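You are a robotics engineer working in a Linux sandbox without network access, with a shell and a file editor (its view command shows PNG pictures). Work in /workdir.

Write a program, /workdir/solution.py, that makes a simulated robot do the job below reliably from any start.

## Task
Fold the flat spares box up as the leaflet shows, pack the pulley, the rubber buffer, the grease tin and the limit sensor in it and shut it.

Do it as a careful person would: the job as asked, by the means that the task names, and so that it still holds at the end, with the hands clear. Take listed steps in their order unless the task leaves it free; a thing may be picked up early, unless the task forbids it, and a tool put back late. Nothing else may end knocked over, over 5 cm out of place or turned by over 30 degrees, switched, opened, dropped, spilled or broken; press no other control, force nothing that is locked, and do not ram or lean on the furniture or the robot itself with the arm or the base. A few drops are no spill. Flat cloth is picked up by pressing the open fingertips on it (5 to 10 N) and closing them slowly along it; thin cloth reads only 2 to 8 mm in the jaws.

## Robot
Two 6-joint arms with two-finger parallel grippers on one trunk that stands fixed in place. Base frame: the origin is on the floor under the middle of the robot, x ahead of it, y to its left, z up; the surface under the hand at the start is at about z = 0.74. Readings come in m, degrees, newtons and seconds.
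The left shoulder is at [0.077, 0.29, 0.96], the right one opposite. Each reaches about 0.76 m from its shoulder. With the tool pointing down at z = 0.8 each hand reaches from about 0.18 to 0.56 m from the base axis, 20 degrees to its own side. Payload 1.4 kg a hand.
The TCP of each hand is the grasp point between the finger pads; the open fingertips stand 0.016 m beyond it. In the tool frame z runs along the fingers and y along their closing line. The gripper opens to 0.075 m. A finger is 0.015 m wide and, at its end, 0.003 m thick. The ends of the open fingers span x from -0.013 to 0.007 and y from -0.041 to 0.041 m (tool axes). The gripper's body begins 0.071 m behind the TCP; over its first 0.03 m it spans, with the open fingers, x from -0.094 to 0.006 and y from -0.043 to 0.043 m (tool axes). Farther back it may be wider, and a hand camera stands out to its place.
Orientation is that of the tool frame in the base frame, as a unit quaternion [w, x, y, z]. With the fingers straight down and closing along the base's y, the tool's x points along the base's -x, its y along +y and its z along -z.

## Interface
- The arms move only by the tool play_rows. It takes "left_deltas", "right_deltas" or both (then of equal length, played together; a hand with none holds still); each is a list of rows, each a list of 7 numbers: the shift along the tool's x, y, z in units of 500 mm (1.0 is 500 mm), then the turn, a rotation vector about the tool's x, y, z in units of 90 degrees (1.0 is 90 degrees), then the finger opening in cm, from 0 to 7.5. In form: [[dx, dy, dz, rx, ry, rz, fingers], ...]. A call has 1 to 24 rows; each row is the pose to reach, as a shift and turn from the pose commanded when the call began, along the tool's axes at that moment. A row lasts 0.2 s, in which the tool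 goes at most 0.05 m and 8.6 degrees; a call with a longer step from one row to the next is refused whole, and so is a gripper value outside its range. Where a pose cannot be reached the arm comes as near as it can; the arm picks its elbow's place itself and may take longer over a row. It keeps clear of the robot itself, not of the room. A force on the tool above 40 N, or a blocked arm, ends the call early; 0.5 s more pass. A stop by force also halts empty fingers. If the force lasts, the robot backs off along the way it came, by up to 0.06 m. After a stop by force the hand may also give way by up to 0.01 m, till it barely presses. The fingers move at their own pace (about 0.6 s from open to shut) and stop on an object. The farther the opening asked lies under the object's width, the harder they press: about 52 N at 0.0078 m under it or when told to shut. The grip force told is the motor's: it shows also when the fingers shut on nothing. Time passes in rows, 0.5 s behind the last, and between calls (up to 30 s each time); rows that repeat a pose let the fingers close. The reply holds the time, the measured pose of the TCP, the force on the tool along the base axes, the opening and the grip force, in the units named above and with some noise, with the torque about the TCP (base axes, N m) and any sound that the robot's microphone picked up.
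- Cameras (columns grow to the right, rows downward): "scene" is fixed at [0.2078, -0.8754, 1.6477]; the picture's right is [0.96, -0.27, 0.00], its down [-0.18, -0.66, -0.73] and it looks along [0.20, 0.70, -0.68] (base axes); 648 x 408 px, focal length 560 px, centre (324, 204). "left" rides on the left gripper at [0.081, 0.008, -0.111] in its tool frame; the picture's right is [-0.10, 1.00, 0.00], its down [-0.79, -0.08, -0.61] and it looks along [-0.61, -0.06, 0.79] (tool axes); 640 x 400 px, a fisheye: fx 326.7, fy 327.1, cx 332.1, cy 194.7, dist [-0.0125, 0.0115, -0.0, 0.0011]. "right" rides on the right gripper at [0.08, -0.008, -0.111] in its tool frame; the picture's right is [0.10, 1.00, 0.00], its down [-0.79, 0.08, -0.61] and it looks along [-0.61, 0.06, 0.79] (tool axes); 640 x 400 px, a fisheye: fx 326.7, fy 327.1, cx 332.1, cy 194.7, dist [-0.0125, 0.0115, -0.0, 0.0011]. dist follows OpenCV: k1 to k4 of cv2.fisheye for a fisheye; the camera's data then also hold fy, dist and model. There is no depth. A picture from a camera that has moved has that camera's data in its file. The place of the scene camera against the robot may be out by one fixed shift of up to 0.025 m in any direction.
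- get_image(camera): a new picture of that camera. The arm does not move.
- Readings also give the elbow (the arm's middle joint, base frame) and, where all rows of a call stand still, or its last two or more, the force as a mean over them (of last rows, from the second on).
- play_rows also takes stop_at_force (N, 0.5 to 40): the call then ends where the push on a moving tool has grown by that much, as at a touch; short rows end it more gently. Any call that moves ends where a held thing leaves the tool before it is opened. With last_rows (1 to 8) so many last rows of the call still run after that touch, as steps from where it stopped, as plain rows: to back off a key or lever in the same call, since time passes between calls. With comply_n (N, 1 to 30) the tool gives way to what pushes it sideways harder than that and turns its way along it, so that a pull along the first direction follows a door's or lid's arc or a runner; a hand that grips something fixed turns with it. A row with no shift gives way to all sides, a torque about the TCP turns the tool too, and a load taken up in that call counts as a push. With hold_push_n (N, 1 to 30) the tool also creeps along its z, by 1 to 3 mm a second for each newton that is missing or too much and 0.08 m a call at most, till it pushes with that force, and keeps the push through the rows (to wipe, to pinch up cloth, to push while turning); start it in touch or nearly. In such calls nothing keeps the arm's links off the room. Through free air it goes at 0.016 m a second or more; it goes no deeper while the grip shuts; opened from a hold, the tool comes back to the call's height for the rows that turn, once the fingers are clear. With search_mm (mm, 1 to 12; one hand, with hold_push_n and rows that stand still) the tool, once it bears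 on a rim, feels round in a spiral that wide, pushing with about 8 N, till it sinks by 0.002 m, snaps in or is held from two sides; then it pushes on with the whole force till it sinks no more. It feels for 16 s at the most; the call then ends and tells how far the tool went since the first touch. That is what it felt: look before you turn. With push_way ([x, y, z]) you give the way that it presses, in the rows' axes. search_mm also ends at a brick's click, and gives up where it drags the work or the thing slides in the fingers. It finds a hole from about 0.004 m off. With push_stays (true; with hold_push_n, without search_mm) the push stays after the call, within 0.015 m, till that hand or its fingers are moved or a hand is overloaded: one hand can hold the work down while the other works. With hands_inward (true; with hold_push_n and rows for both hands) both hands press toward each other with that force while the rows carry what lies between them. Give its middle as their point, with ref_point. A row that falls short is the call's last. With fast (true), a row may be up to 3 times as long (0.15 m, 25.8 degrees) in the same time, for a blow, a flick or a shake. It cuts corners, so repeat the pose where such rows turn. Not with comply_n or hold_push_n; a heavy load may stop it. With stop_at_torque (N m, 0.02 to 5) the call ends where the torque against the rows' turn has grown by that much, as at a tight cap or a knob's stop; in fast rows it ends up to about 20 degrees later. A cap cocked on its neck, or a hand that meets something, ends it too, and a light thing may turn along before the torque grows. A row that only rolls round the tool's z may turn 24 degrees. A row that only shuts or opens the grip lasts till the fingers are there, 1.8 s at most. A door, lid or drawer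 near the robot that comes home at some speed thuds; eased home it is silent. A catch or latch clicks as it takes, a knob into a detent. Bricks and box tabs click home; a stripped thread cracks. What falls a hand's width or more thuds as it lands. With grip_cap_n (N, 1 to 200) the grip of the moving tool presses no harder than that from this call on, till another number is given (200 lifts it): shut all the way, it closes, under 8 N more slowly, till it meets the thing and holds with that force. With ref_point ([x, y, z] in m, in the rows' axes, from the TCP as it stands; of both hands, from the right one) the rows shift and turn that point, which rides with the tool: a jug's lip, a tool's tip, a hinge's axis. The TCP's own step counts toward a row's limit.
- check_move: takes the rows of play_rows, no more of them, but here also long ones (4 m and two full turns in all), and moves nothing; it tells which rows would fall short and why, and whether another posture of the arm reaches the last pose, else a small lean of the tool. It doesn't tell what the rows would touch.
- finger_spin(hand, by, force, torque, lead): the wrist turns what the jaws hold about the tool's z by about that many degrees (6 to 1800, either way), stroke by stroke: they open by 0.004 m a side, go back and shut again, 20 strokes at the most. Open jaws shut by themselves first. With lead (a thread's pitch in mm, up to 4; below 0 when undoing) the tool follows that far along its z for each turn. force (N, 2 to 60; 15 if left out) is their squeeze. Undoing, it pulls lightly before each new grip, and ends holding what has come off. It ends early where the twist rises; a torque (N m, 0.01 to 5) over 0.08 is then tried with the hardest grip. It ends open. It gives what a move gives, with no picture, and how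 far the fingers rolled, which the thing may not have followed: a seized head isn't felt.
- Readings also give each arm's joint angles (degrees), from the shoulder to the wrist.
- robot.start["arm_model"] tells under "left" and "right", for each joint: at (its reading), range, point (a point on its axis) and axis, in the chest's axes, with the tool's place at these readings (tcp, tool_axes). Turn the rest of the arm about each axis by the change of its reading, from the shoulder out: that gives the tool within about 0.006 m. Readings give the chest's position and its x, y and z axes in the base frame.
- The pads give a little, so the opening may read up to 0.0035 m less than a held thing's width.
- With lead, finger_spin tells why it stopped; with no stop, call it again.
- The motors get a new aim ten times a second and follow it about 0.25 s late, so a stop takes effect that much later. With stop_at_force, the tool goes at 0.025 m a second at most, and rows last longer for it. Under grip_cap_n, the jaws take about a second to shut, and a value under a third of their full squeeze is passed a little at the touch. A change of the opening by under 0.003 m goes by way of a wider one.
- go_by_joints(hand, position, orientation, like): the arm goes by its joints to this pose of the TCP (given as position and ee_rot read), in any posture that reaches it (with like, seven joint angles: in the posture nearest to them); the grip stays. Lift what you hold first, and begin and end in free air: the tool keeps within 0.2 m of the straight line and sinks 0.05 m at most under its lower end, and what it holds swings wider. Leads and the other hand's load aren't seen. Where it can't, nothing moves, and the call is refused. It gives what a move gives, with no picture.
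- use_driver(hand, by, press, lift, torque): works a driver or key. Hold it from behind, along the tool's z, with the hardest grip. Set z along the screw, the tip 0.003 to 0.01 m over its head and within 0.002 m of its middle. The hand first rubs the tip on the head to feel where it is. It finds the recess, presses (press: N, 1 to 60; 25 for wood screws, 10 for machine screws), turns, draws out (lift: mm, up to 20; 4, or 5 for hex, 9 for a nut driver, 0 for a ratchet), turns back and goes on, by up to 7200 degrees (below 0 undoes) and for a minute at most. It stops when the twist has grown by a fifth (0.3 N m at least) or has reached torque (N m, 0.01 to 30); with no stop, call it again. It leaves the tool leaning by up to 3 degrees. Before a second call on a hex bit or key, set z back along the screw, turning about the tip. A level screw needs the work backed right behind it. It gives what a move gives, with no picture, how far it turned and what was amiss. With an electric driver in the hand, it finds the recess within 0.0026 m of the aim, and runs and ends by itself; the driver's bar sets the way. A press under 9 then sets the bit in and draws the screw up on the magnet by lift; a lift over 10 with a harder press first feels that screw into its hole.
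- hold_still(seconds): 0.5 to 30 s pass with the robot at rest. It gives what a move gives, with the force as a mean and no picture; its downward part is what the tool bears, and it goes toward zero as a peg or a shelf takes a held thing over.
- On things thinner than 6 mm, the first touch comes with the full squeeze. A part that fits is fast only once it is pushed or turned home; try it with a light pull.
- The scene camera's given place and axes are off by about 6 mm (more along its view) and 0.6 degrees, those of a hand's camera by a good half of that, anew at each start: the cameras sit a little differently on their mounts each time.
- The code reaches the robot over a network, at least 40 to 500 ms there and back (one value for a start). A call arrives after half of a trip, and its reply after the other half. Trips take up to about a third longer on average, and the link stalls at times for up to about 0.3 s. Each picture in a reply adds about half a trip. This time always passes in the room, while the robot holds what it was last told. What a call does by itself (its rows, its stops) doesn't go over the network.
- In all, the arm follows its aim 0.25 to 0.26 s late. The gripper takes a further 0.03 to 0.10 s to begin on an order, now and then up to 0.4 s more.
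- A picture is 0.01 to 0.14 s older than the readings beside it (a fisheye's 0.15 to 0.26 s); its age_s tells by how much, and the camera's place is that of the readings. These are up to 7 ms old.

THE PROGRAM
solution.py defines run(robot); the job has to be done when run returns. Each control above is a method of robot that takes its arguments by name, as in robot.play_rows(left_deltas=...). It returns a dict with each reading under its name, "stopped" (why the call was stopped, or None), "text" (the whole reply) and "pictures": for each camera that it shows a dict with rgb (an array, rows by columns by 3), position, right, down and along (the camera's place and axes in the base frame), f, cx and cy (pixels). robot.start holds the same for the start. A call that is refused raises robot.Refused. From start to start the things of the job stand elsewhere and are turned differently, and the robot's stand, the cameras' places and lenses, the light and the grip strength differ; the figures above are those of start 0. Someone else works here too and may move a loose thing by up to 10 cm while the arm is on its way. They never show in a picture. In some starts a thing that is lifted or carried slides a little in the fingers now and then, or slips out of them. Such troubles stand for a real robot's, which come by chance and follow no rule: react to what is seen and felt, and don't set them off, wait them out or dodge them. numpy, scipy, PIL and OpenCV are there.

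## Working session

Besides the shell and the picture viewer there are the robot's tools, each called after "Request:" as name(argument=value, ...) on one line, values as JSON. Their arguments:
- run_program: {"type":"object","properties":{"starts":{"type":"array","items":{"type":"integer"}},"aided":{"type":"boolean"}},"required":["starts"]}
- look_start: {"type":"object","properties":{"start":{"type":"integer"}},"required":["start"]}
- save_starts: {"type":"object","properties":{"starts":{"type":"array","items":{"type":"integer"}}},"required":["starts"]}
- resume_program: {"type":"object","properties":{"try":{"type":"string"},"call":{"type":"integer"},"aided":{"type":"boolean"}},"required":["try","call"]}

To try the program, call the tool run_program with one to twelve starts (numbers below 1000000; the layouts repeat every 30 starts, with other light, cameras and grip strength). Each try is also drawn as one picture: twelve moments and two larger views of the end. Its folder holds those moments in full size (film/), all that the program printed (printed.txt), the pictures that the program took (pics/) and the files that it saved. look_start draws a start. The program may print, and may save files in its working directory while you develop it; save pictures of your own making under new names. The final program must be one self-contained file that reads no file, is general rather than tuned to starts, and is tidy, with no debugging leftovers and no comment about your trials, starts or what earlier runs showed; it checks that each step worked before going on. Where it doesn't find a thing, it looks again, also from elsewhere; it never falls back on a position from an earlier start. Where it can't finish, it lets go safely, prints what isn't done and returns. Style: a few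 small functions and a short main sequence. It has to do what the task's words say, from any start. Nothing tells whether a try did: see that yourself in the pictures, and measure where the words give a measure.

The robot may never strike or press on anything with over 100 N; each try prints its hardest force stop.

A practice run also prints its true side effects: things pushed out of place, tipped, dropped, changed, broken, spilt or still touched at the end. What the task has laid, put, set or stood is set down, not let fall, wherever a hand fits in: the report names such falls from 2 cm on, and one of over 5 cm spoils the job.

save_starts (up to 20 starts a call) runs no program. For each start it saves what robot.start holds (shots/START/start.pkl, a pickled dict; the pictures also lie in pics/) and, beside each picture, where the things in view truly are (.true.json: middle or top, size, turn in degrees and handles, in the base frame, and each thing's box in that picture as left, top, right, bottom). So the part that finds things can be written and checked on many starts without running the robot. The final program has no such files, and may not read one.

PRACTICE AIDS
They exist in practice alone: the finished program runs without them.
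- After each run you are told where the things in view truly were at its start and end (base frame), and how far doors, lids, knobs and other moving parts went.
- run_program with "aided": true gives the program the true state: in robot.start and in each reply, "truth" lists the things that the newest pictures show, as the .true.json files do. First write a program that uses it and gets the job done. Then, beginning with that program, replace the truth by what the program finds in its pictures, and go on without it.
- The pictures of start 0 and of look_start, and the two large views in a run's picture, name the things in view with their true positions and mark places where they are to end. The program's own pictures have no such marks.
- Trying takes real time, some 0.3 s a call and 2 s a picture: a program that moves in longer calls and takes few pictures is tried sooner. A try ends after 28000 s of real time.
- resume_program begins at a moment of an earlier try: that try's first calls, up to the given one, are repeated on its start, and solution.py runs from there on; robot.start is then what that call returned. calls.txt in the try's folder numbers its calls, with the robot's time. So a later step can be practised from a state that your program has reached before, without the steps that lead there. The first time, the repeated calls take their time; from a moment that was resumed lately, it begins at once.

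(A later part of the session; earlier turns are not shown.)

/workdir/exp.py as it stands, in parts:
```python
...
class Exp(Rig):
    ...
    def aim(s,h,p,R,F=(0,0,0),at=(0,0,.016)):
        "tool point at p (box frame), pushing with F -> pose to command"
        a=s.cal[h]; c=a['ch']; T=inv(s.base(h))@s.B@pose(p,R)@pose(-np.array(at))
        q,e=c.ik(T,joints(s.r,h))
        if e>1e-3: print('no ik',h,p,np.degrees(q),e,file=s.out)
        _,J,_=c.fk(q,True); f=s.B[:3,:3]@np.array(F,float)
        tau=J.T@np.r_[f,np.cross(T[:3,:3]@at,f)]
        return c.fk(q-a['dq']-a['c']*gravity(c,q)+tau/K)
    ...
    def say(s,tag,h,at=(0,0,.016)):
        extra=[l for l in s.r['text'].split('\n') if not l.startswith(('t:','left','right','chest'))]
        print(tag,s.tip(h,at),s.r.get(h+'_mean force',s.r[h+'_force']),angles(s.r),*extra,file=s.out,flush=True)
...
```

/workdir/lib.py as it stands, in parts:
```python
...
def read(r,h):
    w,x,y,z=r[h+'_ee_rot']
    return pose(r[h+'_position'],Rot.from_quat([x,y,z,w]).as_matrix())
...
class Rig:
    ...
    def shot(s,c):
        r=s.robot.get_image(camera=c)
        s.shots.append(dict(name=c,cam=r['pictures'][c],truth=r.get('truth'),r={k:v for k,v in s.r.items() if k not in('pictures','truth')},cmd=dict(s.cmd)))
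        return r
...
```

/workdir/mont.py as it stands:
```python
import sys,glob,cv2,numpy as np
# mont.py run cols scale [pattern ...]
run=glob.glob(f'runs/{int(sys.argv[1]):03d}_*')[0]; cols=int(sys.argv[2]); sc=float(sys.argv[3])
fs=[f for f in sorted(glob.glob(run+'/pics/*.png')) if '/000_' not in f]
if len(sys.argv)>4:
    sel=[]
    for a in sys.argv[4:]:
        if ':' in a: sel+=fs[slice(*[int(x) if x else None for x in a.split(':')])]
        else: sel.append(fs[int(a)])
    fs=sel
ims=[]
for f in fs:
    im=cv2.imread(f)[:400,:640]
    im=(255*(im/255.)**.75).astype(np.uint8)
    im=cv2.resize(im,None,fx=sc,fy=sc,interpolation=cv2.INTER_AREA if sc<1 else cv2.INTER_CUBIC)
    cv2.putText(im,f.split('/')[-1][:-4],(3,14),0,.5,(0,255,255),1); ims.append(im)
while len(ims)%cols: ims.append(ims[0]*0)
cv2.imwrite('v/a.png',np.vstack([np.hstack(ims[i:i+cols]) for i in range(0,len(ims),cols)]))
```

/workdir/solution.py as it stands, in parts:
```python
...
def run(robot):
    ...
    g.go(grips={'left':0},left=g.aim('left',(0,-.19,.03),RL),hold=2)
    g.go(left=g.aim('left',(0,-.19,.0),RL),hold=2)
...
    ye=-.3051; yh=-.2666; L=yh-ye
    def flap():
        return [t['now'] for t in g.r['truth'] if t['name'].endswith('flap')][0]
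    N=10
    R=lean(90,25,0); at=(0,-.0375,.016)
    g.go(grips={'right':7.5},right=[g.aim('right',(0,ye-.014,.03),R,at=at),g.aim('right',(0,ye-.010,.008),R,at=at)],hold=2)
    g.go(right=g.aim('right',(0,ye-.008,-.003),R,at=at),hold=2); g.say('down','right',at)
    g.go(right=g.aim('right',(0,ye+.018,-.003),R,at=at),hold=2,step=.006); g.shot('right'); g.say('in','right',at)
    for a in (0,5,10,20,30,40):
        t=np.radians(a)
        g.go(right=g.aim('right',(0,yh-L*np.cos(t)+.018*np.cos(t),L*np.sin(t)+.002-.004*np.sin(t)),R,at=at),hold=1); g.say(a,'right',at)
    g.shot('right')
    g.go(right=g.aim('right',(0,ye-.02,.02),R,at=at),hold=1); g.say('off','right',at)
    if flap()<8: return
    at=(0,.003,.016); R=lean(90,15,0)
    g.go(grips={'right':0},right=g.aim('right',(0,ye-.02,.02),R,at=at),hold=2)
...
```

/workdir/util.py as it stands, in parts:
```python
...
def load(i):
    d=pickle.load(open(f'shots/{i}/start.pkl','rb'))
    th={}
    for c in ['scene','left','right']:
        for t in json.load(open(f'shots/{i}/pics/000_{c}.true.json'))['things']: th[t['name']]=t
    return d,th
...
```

View /workdir/v/a.png

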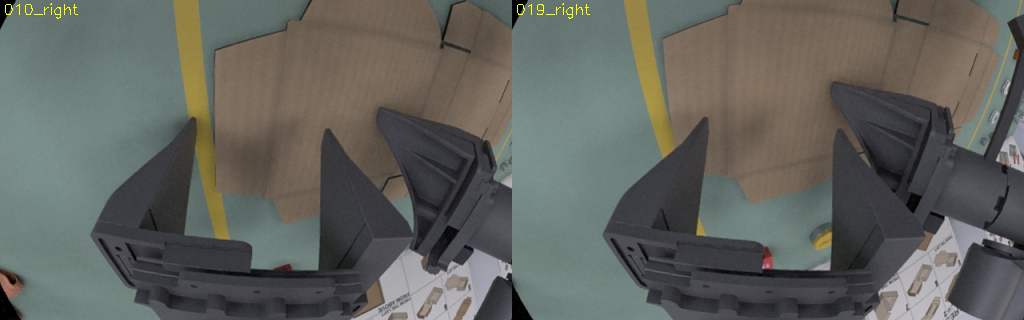

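```bash
cd /workdir; python3 - <<'E'
s=open('solution.py').read()
a=s.index("    g.go(grips={'right':7.5}"); b=s.index("    g.shot('right')\n    g.go(right=g.aim('right',(0,ye-.02,.02)")
s=s[:a]+"""    g.go(grips={'right':7.5},right=[g.aim('right',(0,ye-.006,.03),R,at=at),g.aim('right',(0,ye-.004,.008),R,at=at)],hold=2)
    g.go(right=g.aim('right',(0,ye-.003,-.002),R,at=at),hold=2); g.say('down','right',at); g.shot('right')
    for d in (.006,.012,.018,.024):
        g.go(right=g.aim('right',(0,ye-.003+d,-.002+d*.27),R,at=at),hold=1); g.say(d,'right',at)
    for a in (5,10,20,30,40):
        t=np.radians(a)
        g.go(right=g.aim('right',(0,yh-L*np.cos(t)+.021*np.cos(t),L*np.sin(t)+.0045-.004*np.sin(t)),R,at=at),hold=1); g.say(a,'right',at)
"""+s[b:]
open('solution.py','w').write(s)
E
```

```text
(no output)
```

Request:
run_program(starts=[7], aided=true)

```text
start 7: the program ran to its end; ended at 30 s after 18 calls; force stops 0; side effects: spares box lid is still touched; picture: runs/011_start7/film.png
truly, at the start (base frame, m): flat spares box middle [0.352, 0.1, 0.741], turned 174.0 degrees; pulley middle [0.607, 0.163, 0.749], turned -166.0 degrees; flat spares box inside top [0.352, 0.099, 0.743], turned 174.0 degrees; rubber buffer middle [0.526, 0.173, 0.749], turned -25.0 degrees; grease tin middle [0.549, -0.06, 0.749], turned 99.0 degrees; limit sensor middle [0.546, -0.153, 0.748], turned -179.0 degrees; flat spares box front wall middle [0.362, 0.2, 0.741], turned to -0.0 degrees (shut 90.0, open 0.0); flat spares box wall top middle [0.365, 0.227, 0.741], turned to -0.0 degrees (shut 90.0, open 0.0); flat spares box inner wall middle [0.367, 0.253, 0.741], turned to 0.0 degrees (shut 90.0, open 0.0); flat spares box left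 front ear middle [0.457, 0.193, 0.741], turned to -0.0 degrees (shut 90.0, open 0.0); flat spares box right front ear middle [0.268, 0.212, 0.741], turned to -0.0 degrees (shut 90.0, open 0.0); flat spares box left side middle [0.446, 0.091, 0.741], turned to -0.0 degrees (shut 90.0, open 0.0); flat spares box right side middle [0.257, 0.11, 0.741], turned to -0.0 degrees (shut 90.0, open 0.0); white guide roller middle [0.375, 0.39, 0.746], turned -90.0 degrees; white guide roller middle [0.45, 0.39, 0.746], turned -90.0 degrees; flat spares box back wall middle [0.342, 0.0, 0.741], turned to -0.0 degrees (shut 90.0, open 0.0)
truly, at the end (base frame, m): flat spares box middle [0.353, 0.097, 0.742], turned 174.0 degrees; pulley middle [0.607, 0.163, 0.749], turned -166.0 degrees; flat spares box inside top [0.352, 0.095, 0.743], turned 174.0 degrees; rubber buffer middle [0.526, 0.173, 0.749], turned -25.0 degrees; grease tin middle [0.549, -0.06, 0.749], turned 99.0 degrees; limit sensor middle [0.546, -0.153, 0.748], turned -179.0 degrees; flat spares box lid middle [0.334, -0.097, 0.741], turned to 0.1 degrees (shut 90.0, open 0.0); flat spares box lid flap middle [0.325, -0.187, 0.742], turned to 0.9 degrees (shut 90.0, open 0.0); flat spares box back wall middle [0.343, -0.003, 0.741], turned to -0.1 degrees (shut 90.0, open 0.0); flat spares box right lid wing middle [0.249, -0.092, 0.741], turned to 0.1 degrees (shut 90.0, open 0.0); flat spares box left lid wing middle [0.418, -0.109, 0.741], turned to 0.1 degrees (shut 90.0, open 0.0); flat spares box right back ear middle [0.248, 0.007, 0.742], turned to 0.0 degrees (shut 90.0, open 0.0); flat spares box left back ear middle [0.437, -0.012, 0.742], turned to -0.0 degrees (shut 90.0, open 0.0); flat spares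 box right side middle [0.258, 0.106, 0.741], turned to 0.0 degrees (shut 90.0, open 0.0); flat spares box left side middle [0.447, 0.088, 0.742], turned to -0.0 degrees (shut 90.0, open 0.0); flat spares box front wall middle [0.362, 0.197, 0.742], turned to -0.0 degrees (shut 90.0, open 0.0)
truly, parts that move: flat spares box front wall turns from 90 (shut) to 0 (open) degrees: -0 at the start, -0 to -0 on the way, -0 at the end; flat spares box wall top turns from 90 (shut) to 0 (open) degrees: -0 at the start, -0 to -0 on the way, -0 at the end; flat spares box inner wall turns from 90 (shut) to 0 (open) degrees: 0 at the start, 0 to 0 on the way, 0 at the end; flat spares box left front ear turns from 90 (shut) to 0 (open) degrees: -0 at the start, -0 to -0 on the way, -0 at the end; flat spares box right front ear turns from 90 (shut) to 0 (open) degrees: -0 at the start, -0 to -0 on the way, -0 at the end; flat spares box left side turns from 90 (shut) to 0 (open) degrees: -0 at the start, -0 to -0 on the way, -0 at the end; flat spares box right side turns from 90 (shut) to 0 (open) degrees: -0 at the start, -0 to -0 on the way, 0 at the end; flat spares box back wall turns from 90 (shut) to 0 (open) degrees: -0 at the start, -0.1 to -0 on the way, -0.1 at the end
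```

```bash
cd /workdir; cat runs/011*/out.txt; python3 mont.py 11 2 0.8
```

```text
hold [  -4.9 -184.9   -3.1] [-3.79, 4.47, 19.67]  box [353, 97, 742] 174 t0
down [  -2.1 -310.    -2.2] [0.06, -0.98, 2.96]  box [353, 97, 742] 174 t0
0.006 [  -2.7 -304.8   -1.4] [-3.9, -2.0, 2.4]  box [353, 97, 742] 174 t0
0.012 [  -2.9 -303.3   -1.6] [-0.5, -4.0, -2.3]  box [353, 97, 742] 174 t0
0.018 [  -2.8 -303.    -1. ] [0.5, -6.1, -3.4]  box [353, 97, 742] 174 t0
0.024 [  -3.1 -302.4   -0.4] [-1.1, -7.6, -3.3]  box [353, 97, 742] 174 t0
5 [  -2.8 -302.3    1.3] [-0.9, -6.9, -5.9] flap=4 box [353, 97, 742] 174 t0
10 [  -2.9 -287.5    7.8] [0.7, -1.1, -3.4]  box [353, 97, 742] 174 t0
20 [   0.2 -285.    13.8] [0.1, -1.0, -3.9]  box [353, 97, 742] 174 t0
30 [  -0.1 -283.5   19.2] [0.5, -1.0, -3.7]  box [353, 97, 742] 174 t0
40 [   0.8 -281.5   24.4] [0.1, -0.4, -4.6]  box [353, 97, 742] 174 t0
off [   2.  -326.    18.9] [3.9, -0.1, -1.7]  box [353, 97, 742] 174 t0
```

View /workdir/v/a.png

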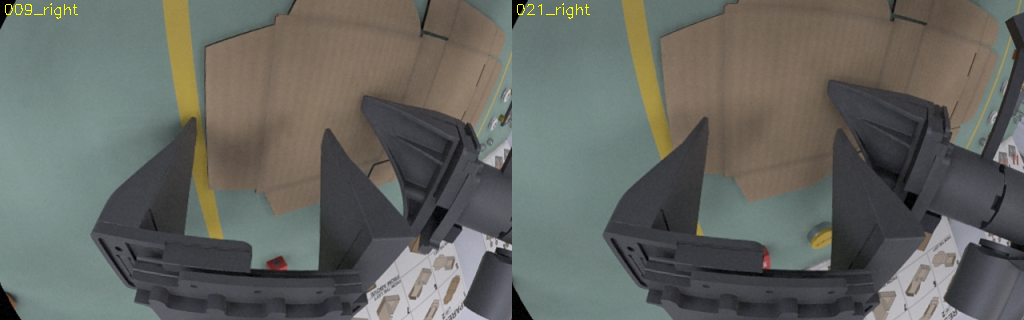

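```bash
cd /workdir && ls && cat lib.py && cat exp.py && cat solution.py
```

```text
__pycache__
cal.pkl
cal0.npy
exp.py
fit0.py
fit1.py
fit2.py
fit3.py
fit4.py
fit5.py
fit6.py
geo.py
lib.py
mont.py
mounts.pkl
pics
runs
shots
solution.py
start0
stiff.py
tips0.py
tips1.py
util.py
v
views.pkl
views2.pkl
import numpy as np, pickle, time, cv2
from scipy.spatial.transform import Rotation as Rot
np.set_printoptions(precision=4,suppress=True,linewidth=200)
HANDS=('left','right')
def pose(p=(0,0,0),R=None):
    T=np.eye(4); T[:3,3]=p
    if R is not None: T[:3,:3]=R
    return T
def rv(v): return Rot.from_rotvec(v).as_matrix()
def rx(a): return rv([np.radians(a),0,0])
def ry(a): return rv([0,np.radians(a),0])
def rz(a): return rv([0,0,np.radians(a)])
def logR(R): return Rot.from_matrix(R).as_rotvec()
inv=np.linalg.inv
DOWN=np.diag([-1.,1,-1])
def read(r,h):
    w,x,y,z=r[h+'_ee_rot']
    return pose(r[h+'_position'],Rot.from_quat([x,y,z,w]).as_matrix())
def lean(az,tilt,yaw):
    "tool pointing down, its body (-x) towards yaw, the tip then tilted towards azimuth az"
    a=np.radians(az)
    return rv(np.radians(tilt)*np.array([np.sin(a),-np.cos(a),0]))@rz(yaw)@DOWN
def between(A,B,s):
    return pose(A[:3,3]+(B[:3,3]-A[:3,3])*s,A[:3,:3]@rv(s*logR(A[:3,:3].T@B[:3,:3])))
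class Chain:
    def __init__(s,m):
        k=[0,1,3,4,5,6]
        s.at=np.radians(m['at'])[k]; s.rng=np.radians(m['range'])[k]
        s.pt=np.array(m['point'])[k]+[0,0,.96]; s.ax=np.array(m['axis'])[k]
        s.ax/=np.linalg.norm(s.ax,axis=1)[:,None]
        U,_,V=np.linalg.svd(np.array(m['tool_axes']).T)
        s.T0=pose(np.array(m['tcp'])+[0,0,.96],U@V)
    def fk(s,q,full=False):
        T=np.eye(4); P=[];A=[]
        Rs=Rot.from_rotvec(s.ax*(q-s.at)[:,None]).as_matrix()
        for i in range(6):
            P.append(T[:3,:3]@s.pt[i]+T[:3,3]); A.append(T[:3,:3]@s.ax[i])
            T=T@pose(s.pt[i]-Rs[i]@s.pt[i],Rs[i])
        T=T@s.T0
        if not full: return T
        P=np.array(P);A=np.array(A)
        return T,np.vstack([np.cross(A,T[:3,3]-P).T,A.T]),P
    def ik(s,T,q=None):
        q=s.at.copy() if q is None else q.copy()
        for it in range(60):
            F,J,_=s.fk(q,True)
            e=np.r_[T[:3,3]-F[:3,3],.2*logR(T[:3,:3]@F[:3,:3].T)]
            if np.linalg.norm(e)<1e-5: break
            J=J*np.array([1,1,1,.2,.2,.2])[:,None]
            d=np.linalg.solve(J.T@J+1e-4*np.eye(6),J.T@e)
            d*=min(1,.4/np.abs(d).max())
            q=np.clip(q+d,s.rng[:,0],s.rng[:,1])
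        return q,np.linalg.norm(e)
def joints(r,h): return np.radians(r[h+'_joint angles'])[[0,1,3,4,5,6]]
class Rig:
    def __init__(s,robot):
        s.robot=robot; s.r=robot.start
        s.cmd={h:read(s.r,h) for h in HANDS}
        s.grip={h:s.r[h+'_grip_width']*100 for h in HANDS}
        s.log=[]; s.shots=[]
    def at(s,h): return read(s.r,h)
    def play(s,paths,grips={},**kw):
        "paths: hand -> list of poses, one a row"
        n=max(len(p) for p in paths.values())
        s.grip.update(grips)
        for i in range(0,n,24):
            args={}
            for h,p in paths.items():
                p=list(p)+[p[-1]]*(n-len(p)); rows=[]
                for T in p[i:i+24]:
                    D=inv(s.cmd[h])@T
                    rows.append([*map(float,D[:3,3]/.5),*map(float,logR(D[:3,:3])/(np.pi/2)),float(np.clip(s.grip[h],0,7.5))])
                args[h+'_deltas']=rows; s.cmd[h]=T
            s.r=s.robot.play_rows(**args,**kw)
            s.log.append((dict(s.cmd),{k:v for k,v in s.r.items() if k not in('pictures','truth')}))
            if s.r['stopped']: print('STOP',s.r['stopped']); break
        return s.r
    def line(s,A,B,step=.04,deg=8):
        n=int(np.ceil(max(np.linalg.norm(A[:3,3]-B[:3,3])/step,np.degrees(np.linalg.norm(logR(A[:3,:3].T@B[:3,:3])))/deg,1e-6)))
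        return [between(A,B,(i+1)/n) for i in range(n)]
    def go(s,step=.04,hold=0,grips={},kw={},**goals):
        paths={}
        for h,g in goals.items():
            g=g if isinstance(g,list) else [g]; A=s.cmd[h]; p=[]
            for B in g: p+=s.line(A,B,step); A=B
            paths[h]=p+[p[-1]]*hold
        return s.play(paths,grips,**kw)
    def shot(s,c):
        r=s.robot.get_image(camera=c)
        s.shots.append(dict(name=c,cam=r['pictures'][c],truth=r.get('truth'),r={k:v for k,v in s.r.items() if k not in('pictures','truth')},cmd=dict(s.cmd)))
        return r
    def err(s,h):
        A=s.at(h);C=s.cmd[h]
        return np.round(np.r_[(A[:3,3]-C[:3,3])*1000,np.degrees(logR(A[:3,:3]@C[:3,:3].T))],1)
    def save(s): pickle.dump(dict(log=s.log,shots=s.shots,start={k:v for k,v in s.robot.start.items()}),open('log.pkl','wb'))
def box_truth(r):
    th={t['name']:t for t in r['truth']}
    b=th['flat spares box']
    return pose([*b['centre'][:2],.74],rz(b['yaw']+180))
from lib import *
from fit1 import gravity
from fit2 import true_box
SHORT={'left side':'Lside','right side':'Rside','left front ear':'LFear','right front ear':'RFear','left back ear':'LBear','right back ear':'RBear','front wall':'front','wall top':'top','inner wall':'inner','back wall':'back','lid':'lid','left lid wing':'Lwing','right lid wing':'Rwing','lid flap':'flap'}
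K=np.array([250,300,300,40,12,10.])
def angles(r):
    th={t['name']:t for t in r['truth']}
    s=' '.join(f"{v}={th['flat spares box '+k]['now']:.0f}" for k,v in SHORT.items() if 'flat spares box '+k in th and abs(th['flat spares box '+k]['now'])>1.5)
    b=th.get('flat spares box')
    return s+(f" box {[round(c*1000) for c in b['centre']]} {b['yaw']:.0f} t{b['tilt']}" if b else '')
class Exp(Rig):
    def __init__(s,robot,st):
        super().__init__(robot)
        cal=pickle.load(open('/workdir/cal.pkl','rb')); s.cal={h:cal[st,h] for h in HANDS}
        s.B=s.cal['left']['B']; s.out=open('out.txt','w')
    def base(s,h):
        a=s.cal[h]; p=a['ch'].pt[0]
        return pose(p+a['t'],rv(a['r']))@pose(-p)
    def aim(s,h,p,R,F=(0,0,0),at=(0,0,.016)):
        "tool point at p (box frame), pushing with F -> pose to command"
        a=s.cal[h]; c=a['ch']; T=inv(s.base(h))@s.B@pose(p,R)@pose(-np.array(at))
        q,e=c.ik(T,joints(s.r,h))
        if e>1e-3: print('no ik',h,p,np.degrees(q),e,file=s.out)
        _,J,_=c.fk(q,True); f=s.B[:3,:3]@np.array(F,float)
        tau=J.T@np.r_[f,np.cross(T[:3,:3]@at,f)]
        return c.fk(q-a['dq']-a['c']*gravity(c,q)+tau/K)
    def tip(s,h,at=(0,0,.016)):
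        a=s.cal[h]; c=a['ch']; q=joints(s.r,h)
        T=inv(s.B)@s.base(h)@c.fk(q+a['dq']+a['c']*gravity(c,q))@inv(c.fk(q))@s.at(h)@pose(at)
        return np.round(T[:3,3]*1000,1)
    def say(s,tag,h,at=(0,0,.016)):
        extra=[l for l in s.r['text'].split('\n') if not l.startswith(('t:','left','right','chest'))]
        print(tag,s.tip(h,at),s.r.get(h+'_mean force',s.r[h+'_force']),angles(s.r),*extra,file=s.out,flush=True)
    def resync(s):
        th={t['name']:t for t in s.r['truth']}; b=th.get('flat spares box')
        if b: s.B=pose([*b['centre'][:2],.74],rz(b['yaw']+180))
import sys; sys.path.insert(0,'/workdir')
from exp import *
def run(robot):
    g=Exp(robot,7)
    RL=lean(-80,35,0)
    g.go(right=pose([.27,-.3,.9],DOWN))
    g.go(grips={'left':0},left=g.aim('left',(0,-.19,.03),RL),hold=2)
    g.go(left=g.aim('left',(0,-.19,.0),RL),hold=2)
    g.go(left=g.aim('left',(0,-.19,.0025),RL,(0,0,-18)),hold=2,step=.01); g.say('hold','left'); g.resync()
    ye=-.3051; yh=-.2666; L=yh-ye
    def flap():
        return [t['now'] for t in g.r['truth'] if t['name'].endswith('flap')][0]
    N=10
    R=lean(90,25,0); at=(0,-.0375,.016)
    g.go(grips={'right':7.5},right=[g.aim('right',(0,ye-.006,.03),R,at=at),g.aim('right',(0,ye-.004,.008),R,at=at)],hold=2)
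    g.go(right=g.aim('right',(0,ye-.003,-.002),R,at=at),hold=2); g.say('down','right',at); g.shot('right')
    for d in (.006,.012,.018,.024):
        g.go(right=g.aim('right',(0,ye-.003+d,-.002+d*.27),R,at=at),hold=1); g.say(d,'right',at)
    for a in (5,10,20,30,40):
        t=np.radians(a)
        g.go(right=g.aim('right',(0,yh-L*np.cos(t)+.021*np.cos(t),L*np.sin(t)+.0045-.004*np.sin(t)),R,at=at),hold=1); g.say(a,'right',at)
    g.shot('right')
    g.go(right=g.aim('right',(0,ye-.02,.02),R,at=at),hold=1); g.say('off','right',at)
    if flap()<8: return
    at=(0,.003,.016); R=lean(90,15,0)
    g.go(grips={'right':0},right=g.aim('right',(0,ye-.02,.02),R,at=at),hold=2)
    g.go(right=g.aim('right',(0,ye-.01,-.001),R,at=at),hold=1); g.say('low','right',at)
    g.go(right=g.aim('right',(0,ye+.007,-.001),R,at=at),hold=1); g.say('under','right',at)
    r=.029
    def P(a): 
        t=np.radians(a); return g.aim('right',(0,yh-r*np.cos(t),max(.001,r*np.sin(t)-.002)),R,at=at)
    for top in (45,70,95,120,145,165):
        arc=[P(a) for a in np.arange(5,top+1,5)]
        g.play({'right':arc+arc[-1:]*2}); g.say(('top',top),'right',at)
        if top==120: g.shot('right')
        g.play({'right':arc[::-2]+[P(5)]}); g.say('back','right',at)
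    g.shot('right')
    for i in range(3):
        g.r=robot.hold_still(seconds=8); g.say('wait','right')
    g.save()
```

View /workdir/start0/pics/000_scene.png

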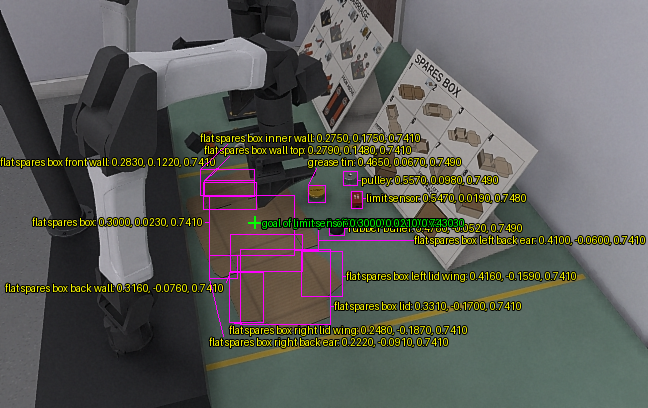

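```bash
cd /workdir && ls shots/7 shots/7/pics v runs runs/011_start7 && python3 -c "
import json,glob
f=sorted(glob.glob('shots/7/pics/*scene*.true.json'))[0]
d=json.load(open(f))
for t in (d if isinstance(d,list) else d.get('things',d)):
    print(t)
" | cut -c1-420 | head -30; cat runs/008_start7/out.txt 2>/dev/null | head -40
```

```text
runs:
003_start0
004_start0
005_start0
006_start18
006_start26
006_start7
007_start26
008_start26
009_start7
010_start7
011_start7

runs/011_start7:
calls.txt
film
film.png
out.txt
pics
printed.txt
solution.py

shots/7:
pics
start.pkl

shots/7/pics:
000_left.json
000_left.png
000_left.true.json
000_right.json
000_right.png
000_right.true.json
000_scene.json
000_scene.png
000_scene.true.json

v:
a.png
b.png
{'name': 'flat spares box', 'centre': [0.352, 0.1, 0.741], 'size': [0.143, 0.153, 0.003], 'yaw': 174.0, 'tilt': 0, 'foot_top_z': [0.74, 0.743], 'box': [297, 230, 391, 303]}
{'name': 'pulley', 'centre': [0.607, 0.163, 0.749], 'size': [0.034, 0.034, 0.018], 'yaw': -166.0, 'tilt': 0, 'foot_top_z': [0.74, 0.758], 'box': [219, 235, 236, 251]}
{'name': 'flat spares box inside', 'top': [0.352, 0.099, 0.743], 'size': [0.116, 0.116], 'yaw': 174.0}
{'name': 'rubber buffer', 'centre': [0.526, 0.173, 0.749], 'size': [0.034, 0.034, 0.018], 'yaw': -25.0, 'tilt': 0, 'foot_top_z': [0.74, 0.758], 'box': [248, 251, 265, 267]}
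{'name': 'grease tin', 'centre': [0.549, -0.06, 0.749], 'size': [0.041, 0.041, 0.018], 'yaw': 99.0, 'tilt': 0, 'foot_top_z': [0.74, 0.758]}
{'name': 'limit sensor', 'centre': [0.546, -0.153, 0.748], 'size': [0.044, 0.022, 0.017], 'yaw': -179.0, 'tilt': 0, 'foot_top_z': [0.74, 0.757], 'box': [309, 163, 325, 173]}
{'name': 'flat spares box front wall', 'centre': [0.362, 0.2, 0.741], 'moves': 'turns', 'axis': [0.99, -0.1, 0.0], 'pivot': [0.36, 0.176, 0.741], 'now': -0.0, 'shut_open': [90.0, 0.0], 'box': [283, 274, 356, 321]}
{'name': 'flat spares box wall top', 'centre': [0.365, 0.227, 0.741], 'moves': 'turns', 'axis': [0.99, -0.1, 0.0], 'pivot': [0.364, 0.223, 0.741], 'now': -0.0, 'shut_open': [90.0, 0.0], 'box': [283, 290, 342, 321]}
{'name': 'flat spares box inner wall', 'centre': [0.367, 0.253, 0.741], 'handles': [[0.369, 0.268, 0.741]], 'moves': 'turns', 'axis': [0.99, -0.1, 0.0], 'pivot': [0.365, 0.23, 0.741], 'now': 0.0, 'shut_open': [90.0, 0.0], 'box': [271, 292, 341, 338]}
{'name': 'flat spares box left front ear', 'centre': [0.457, 0.193, 0.741], 'handles': [[0.449, 0.216, 0.741]], 'moves': 'turns', 'axis': [0.99, -0.1, 0.0], 'pivot': [0.454, 0.163, 0.741], 'now': -0.0, 'shut_open': [90.0, 0.0], 'box': [267, 265, 296, 292]}
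{'name': 'flat spares box right front ear', 'centre': [0.268, 0.212, 0.741], 'handles': [[0.274, 0.234, 0.741]], 'moves': 'turns', 'axis': [0.99, -0.1, 0.0], 'pivot': [0.264, 0.183, 0.741], 'now': -0.0, 'shut_open': [90.0, 0.0], 'box': [343, 303, 376, 332]}
{'name': 'flat spares box left side', 'centre': [0.446, 0.091, 0.741], 'moves': 'turns', 'axis': [-0.1, -0.99, 0.0], 'pivot': [0.423, 0.093, 0.741], 'now': -0.0, 'shut_open': [90.0, 0.0], 'box': [279, 223, 334, 273]}
{'name': 'flat spares box right side', 'centre': [0.257, 0.11, 0.741], 'moves': 'turns', 'axis': [0.1, 0.99, 0.0], 'pivot': [0.281, 0.107, 0.741], 'now': -0.0, 'shut_open': [90.0, 0.0], 'box': [357, 256, 410, 313]}
{'name': 'white guide roller', 'centre': [0.375, 0.39, 0.746], 'size': [0.032, 0.032, 0.012], 'yaw': -90.0, 'tilt': 0, 'foot_top_z': [0.74, 0.752], 'box': [256, 359, 274, 377]}
{'name': 'white guide roller', 'centre': [0.45, 0.39, 0.746], 'size': [0.032, 0.032, 0.012], 'yaw': -90.0, 'tilt': 0, 'foot_top_z': [0.74, 0.752], 'box': [221, 343, 239, 360]}
{'name': 'flat spares box back wall', 'centre': [0.342, 0.0, 0.741], 'moves': 'turns', 'axis': [-0.99, 0.1, 0.0], 'pivot': [0.344, 0.024, 0.741], 'now': -0.0, 'shut_open': [90.0, 0.0], 'box': [335, 218, 401, 255]}
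```

```bash
cd /workdir && cat runs/008_start26/out.txt runs/008_start26/printed.txt 2>/dev/null | cut -c1-200 | head -40; echo; cat runs/011_start7/out.txt | cut -c1-200; cat runs/008_start26/solution.py; cat mont.py; cat stiff.py
```

```text
hold [  -2.4 -230.4   -3.3] [-3.05, 8.87, 22.95]  box [353, 20, 742] 170 t0
('down', 8, 8) [  -0.3 -313.9    0.3] [-0.35, -0.66, 2.98]  box [353, 19, 742] 170 t0
in [  -2.7 -302.4    1.2] [-4.93, -9.4, 4.39]  box [353, 19, 742] 170 t0
0 [  -3.3 -302.5    1.3] [2.4, -7.6, 2.6]  box [353, 19, 742] 170 t0
4 [  -2.6 -302.1    1.8] [1.6, -8.5, -5.8]  box [353, 19, 742] 170 t0
8 [  -3.2 -300.8    4.4] [-0.4, -8.6, -5.0]  box [353, 19, 742] 170 t0
14 [  -3.7 -298.5    8.3] [-1.0, -6.7, -6.4]  box [353, 19, 742] 170 t0
22 [  -3.9 -295.4   14.3] [-1.1, -7.3, -5.4]  box [353, 19, 742] 170 t0
('down', 8, 14) [  -1.7 -310.7    0.4] [-0.73, -0.87, 2.74]  box [353, 19, 742] 170 t0
in [  -3.  -300.     1.8] [-3.96, -16.91, 4.6]  box [353, 19, 742] 170 t0
0 [  -2.9 -300.1    1.8] [-1.6, -15.8, 2.5]  box [354, 19, 742] 170 t0
4 [  -2.6 -300.     2.6] [-2.2, -14.2, -4.2]  box [354, 19, 742] 170 t0
8 [  -3.3 -298.9    5.1] [1.5, -13.0, -7.2]  box [354, 19, 742] 170 t0
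14 [  -4.4 -296.4    9.3] [-0.2, -13.0, -7.5]  box [354, 19, 742] 170 t0
22 [  -4.9 -293.6   14.5] [0.6, -11.9, -6.4]  box [354, 19, 742] 170 t0
('down', 25, 8) [  -0.3 -313.3   -0.3] [-0.55, -0.39, 2.86]  box [354, 19, 742] 170 t0
in [  -1.1 -310.1   -0.2] [-1.82, -12.51, 7.38]  box [354, 19, 742] 170 t0
0 [  -1. -310.   -0.] [-4.2, -12.0, 4.7]  box [354, 19, 742] 170 t0
4 [  -0.9 -310.     0.5] [-1.7, -12.7, -1.7]  box [354, 19, 742] 170 t0
8 [  -0.7 -310.     3.5] [-1.1, -10.8, -3.7] flap=4 box [354, 19, 742] 170 t0
14 [  -0.9 -309.2    7.1] [2.0, -10.6, -3.9] flap=10 box [354, 19, 742] 170 t0
22 [  -0.8 -308.1   12.1] [-1.3, -10.2, -5.5] flap=17 box [354, 19, 742] 170 t0
35 [  -0.5 -308.1   13.1] [-0.8, -7.4, -5.6] flap=19 box [354, 19, 742] 170 t0
50 [   0.4 -288.8   21.4] [0.2, -0.1, -4.3] flap=3 box [354, 19, 742] 170 t0
70 [   1.2 -280.8   26.4] [2.8, -3.3, -4.7] flap=3 box [354, 19, 742] 170 t0
off [   3.1 -316.6   21. ] [-1.9, 0.6, 3.1] flap=3 box [354, 19, 742] 170 t0
wait [   2.9 -282.5   36.4] [-1.83, 0.68, 2.0] flap=3 box [354, 19, 742] 170 t0
wait [   2.8 -282.4   36.4] [-1.6, 0.65, 1.63] flap=3 box [354, 19, 742] 170 t0

hold [  -4.9 -184.9   -3.1] [-3.79, 4.47, 19.67]  box [353, 97, 742] 174 t0
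down [  -2.1 -310.    -2.2] [0.06, -0.98, 2.96]  box [353, 97, 742] 174 t0
0.006 [  -2.7 -304.8   -1.4] [-3.9, -2.0, 2.4]  box [353, 97, 742] 174 t0
0.012 [  -2.9 -303.3   -1.6] [-0.5, -4.0, -2.3]  box [353, 97, 742] 174 t0
0.018 [  -2.8 -303.    -1. ] [0.5, -6.1, -3.4]  box [353, 97, 742] 174 t0
0.024 [  -3.1 -302.4   -0.4] [-1.1, -7.6, -3.3]  box [353, 97, 742] 174 t0
5 [  -2.8 -302.3    1.3] [-0.9, -6.9, -5.9] flap=4 box [353, 97, 742] 174 t0
10 [  -2.9 -287.5    7.8] [0.7, -1.1, -3.4]  box [353, 97, 742] 174 t0
20 [   0.2 -285.    13.8] [0.1, -1.0, -3.9]  box [353, 97, 742] 174 t0
30 [  -0.1 -283.5   19.2] [0.5, -1.0, -3.7]  box [353, 97, 742] 174 t0
40 [   0.8 -281.5   24.4] [0.1, -0.4, -4.6]  box [353, 97, 742] 174 t0
off [   2.  -326.    18.9] [3.9, -0.1, -1.7]  box [353, 97, 742] 174 t0
import sys; sys.path.insert(0,'/workdir')
from exp import *
def run(robot):
    g=Exp(robot,26)
    RL=lean(-70,40,0)
    g.go(right=pose([.27,-.36,.9],DOWN))
    g.go(grips={'left':0},left=g.aim('left',(0,-.235,.03),RL),hold=2)
    g.go(left=g.aim('left',(0,-.235,.0025),RL,(0,0,-18)),hold=2); g.say('hold','left')
    ye=-.3051; yh=-.2666; L=yh-ye
    def flap():
        return [t['now'] for t in g.r['truth'] if t['name'].endswith('flap')][0]
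    for tilt,N in ((8,8),(8,14),(25,8),(45,8)):
        R=lean(90,tilt,0); at=(0,-.0375,.016)
        g.go(grips={'right':7.5},right=[g.aim('right',(0,ye-.012,.03),R,at=at),g.aim('right',(0,ye-.008,.008),R,at=at)],hold=2)
        g.go(right=g.aim('right',(0,ye-.006,0),R,(0,0,-4),at),hold=2); g.say(('down',tilt,N),'right',at)
        g.go(right=g.aim('right',(0,ye,0),R,(0,N,-3),at),hold=2); g.shot('right'); g.say('in','right',at)
        for a in (0,4,8,14,22):
            t=np.radians(a)
            g.go(right=g.aim('right',(0,yh-L*np.cos(t),L*np.sin(t)),R,(0,N,1),at),hold=1); g.say(a,'right',at)
        if flap()>12: break
    for a in (35,50,70):
        t=np.radians(a)
        g.go(right=g.aim('right',(0,yh-(L-.008)*np.cos(t),(L-.008)*np.sin(t)),R,at=at),hold=1); g.say(a,'right',at)
    g.shot('right')
    g.go(right=g.aim('right',(0,ye-.01,.02),R,at=at),hold=1); g.say('off','right',at)
    g.shot('right')
    for i in range(2):
        g.r=robot.hold_still(seconds=5); g.say('wait','right')
    g.save()
import sys,glob,cv2,numpy as np
# mont.py run cols scale [pattern ...]
run=glob.glob(f'runs/{int(sys.argv[1]):03d}_*')[0]; cols=int(sys.argv[2]); sc=float(sys.argv[3])
fs=[f for f in sorted(glob.glob(run+'/pics/*.png')) if '/000_' not in f]
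if len(sys.argv)>4:
    sel=[]
    for a in sys.argv[4:]:
        if ':' in a: sel+=fs[slice(*[int(x) if x else None for x in a.split(':')])]
        else: sel.append(fs[int(a)])
    fs=sel
ims=[]
for f in fs:
    im=cv2.imread(f)[:400,:640]
    im=(255*(im/255.)**.75).astype(np.uint8)
    im=cv2.resize(im,None,fx=sc,fy=sc,interpolation=cv2.INTER_AREA if sc<1 else cv2.INTER_CUBIC)
    cv2.putText(im,f.split('/')[-1][:-4],(3,14),0,.5,(0,255,255),1); ims.append(im)
while len(ims)%cols: ims.append(ims[0]*0)
cv2.imwrite('v/a.png',np.vstack([np.hstack(ims[i:i+cols]) for i in range(0,len(ims),cols)]))
from lib import *
L=pickle.load(open('runs/005_start0/log.pkl','rb'))
ch={h:Chain(L['start']['arm_model'][h]) for h in HANDS}
for h,rows in (('right',range(0,9)),('left',range(7,32))):
  for i in rows:
    cmd,r=L['log'][i]
    q=joints(r,h); F,J,_=ch[h].fk(q,True); A=read(r,h)
    e=np.r_[cmd[h][:3,3]-A[:3,3],logR(cmd[h][:3,:3]@A[:3,:3].T)]
    dq=np.linalg.solve(J,e)
    tau=-J.T@np.r_[r.get(h+'_mean force',r[h+'_force']),r[h+'_ft_torque']]
    print(h[0],i,np.round(np.degrees(dq),2),np.round(tau,2))
```

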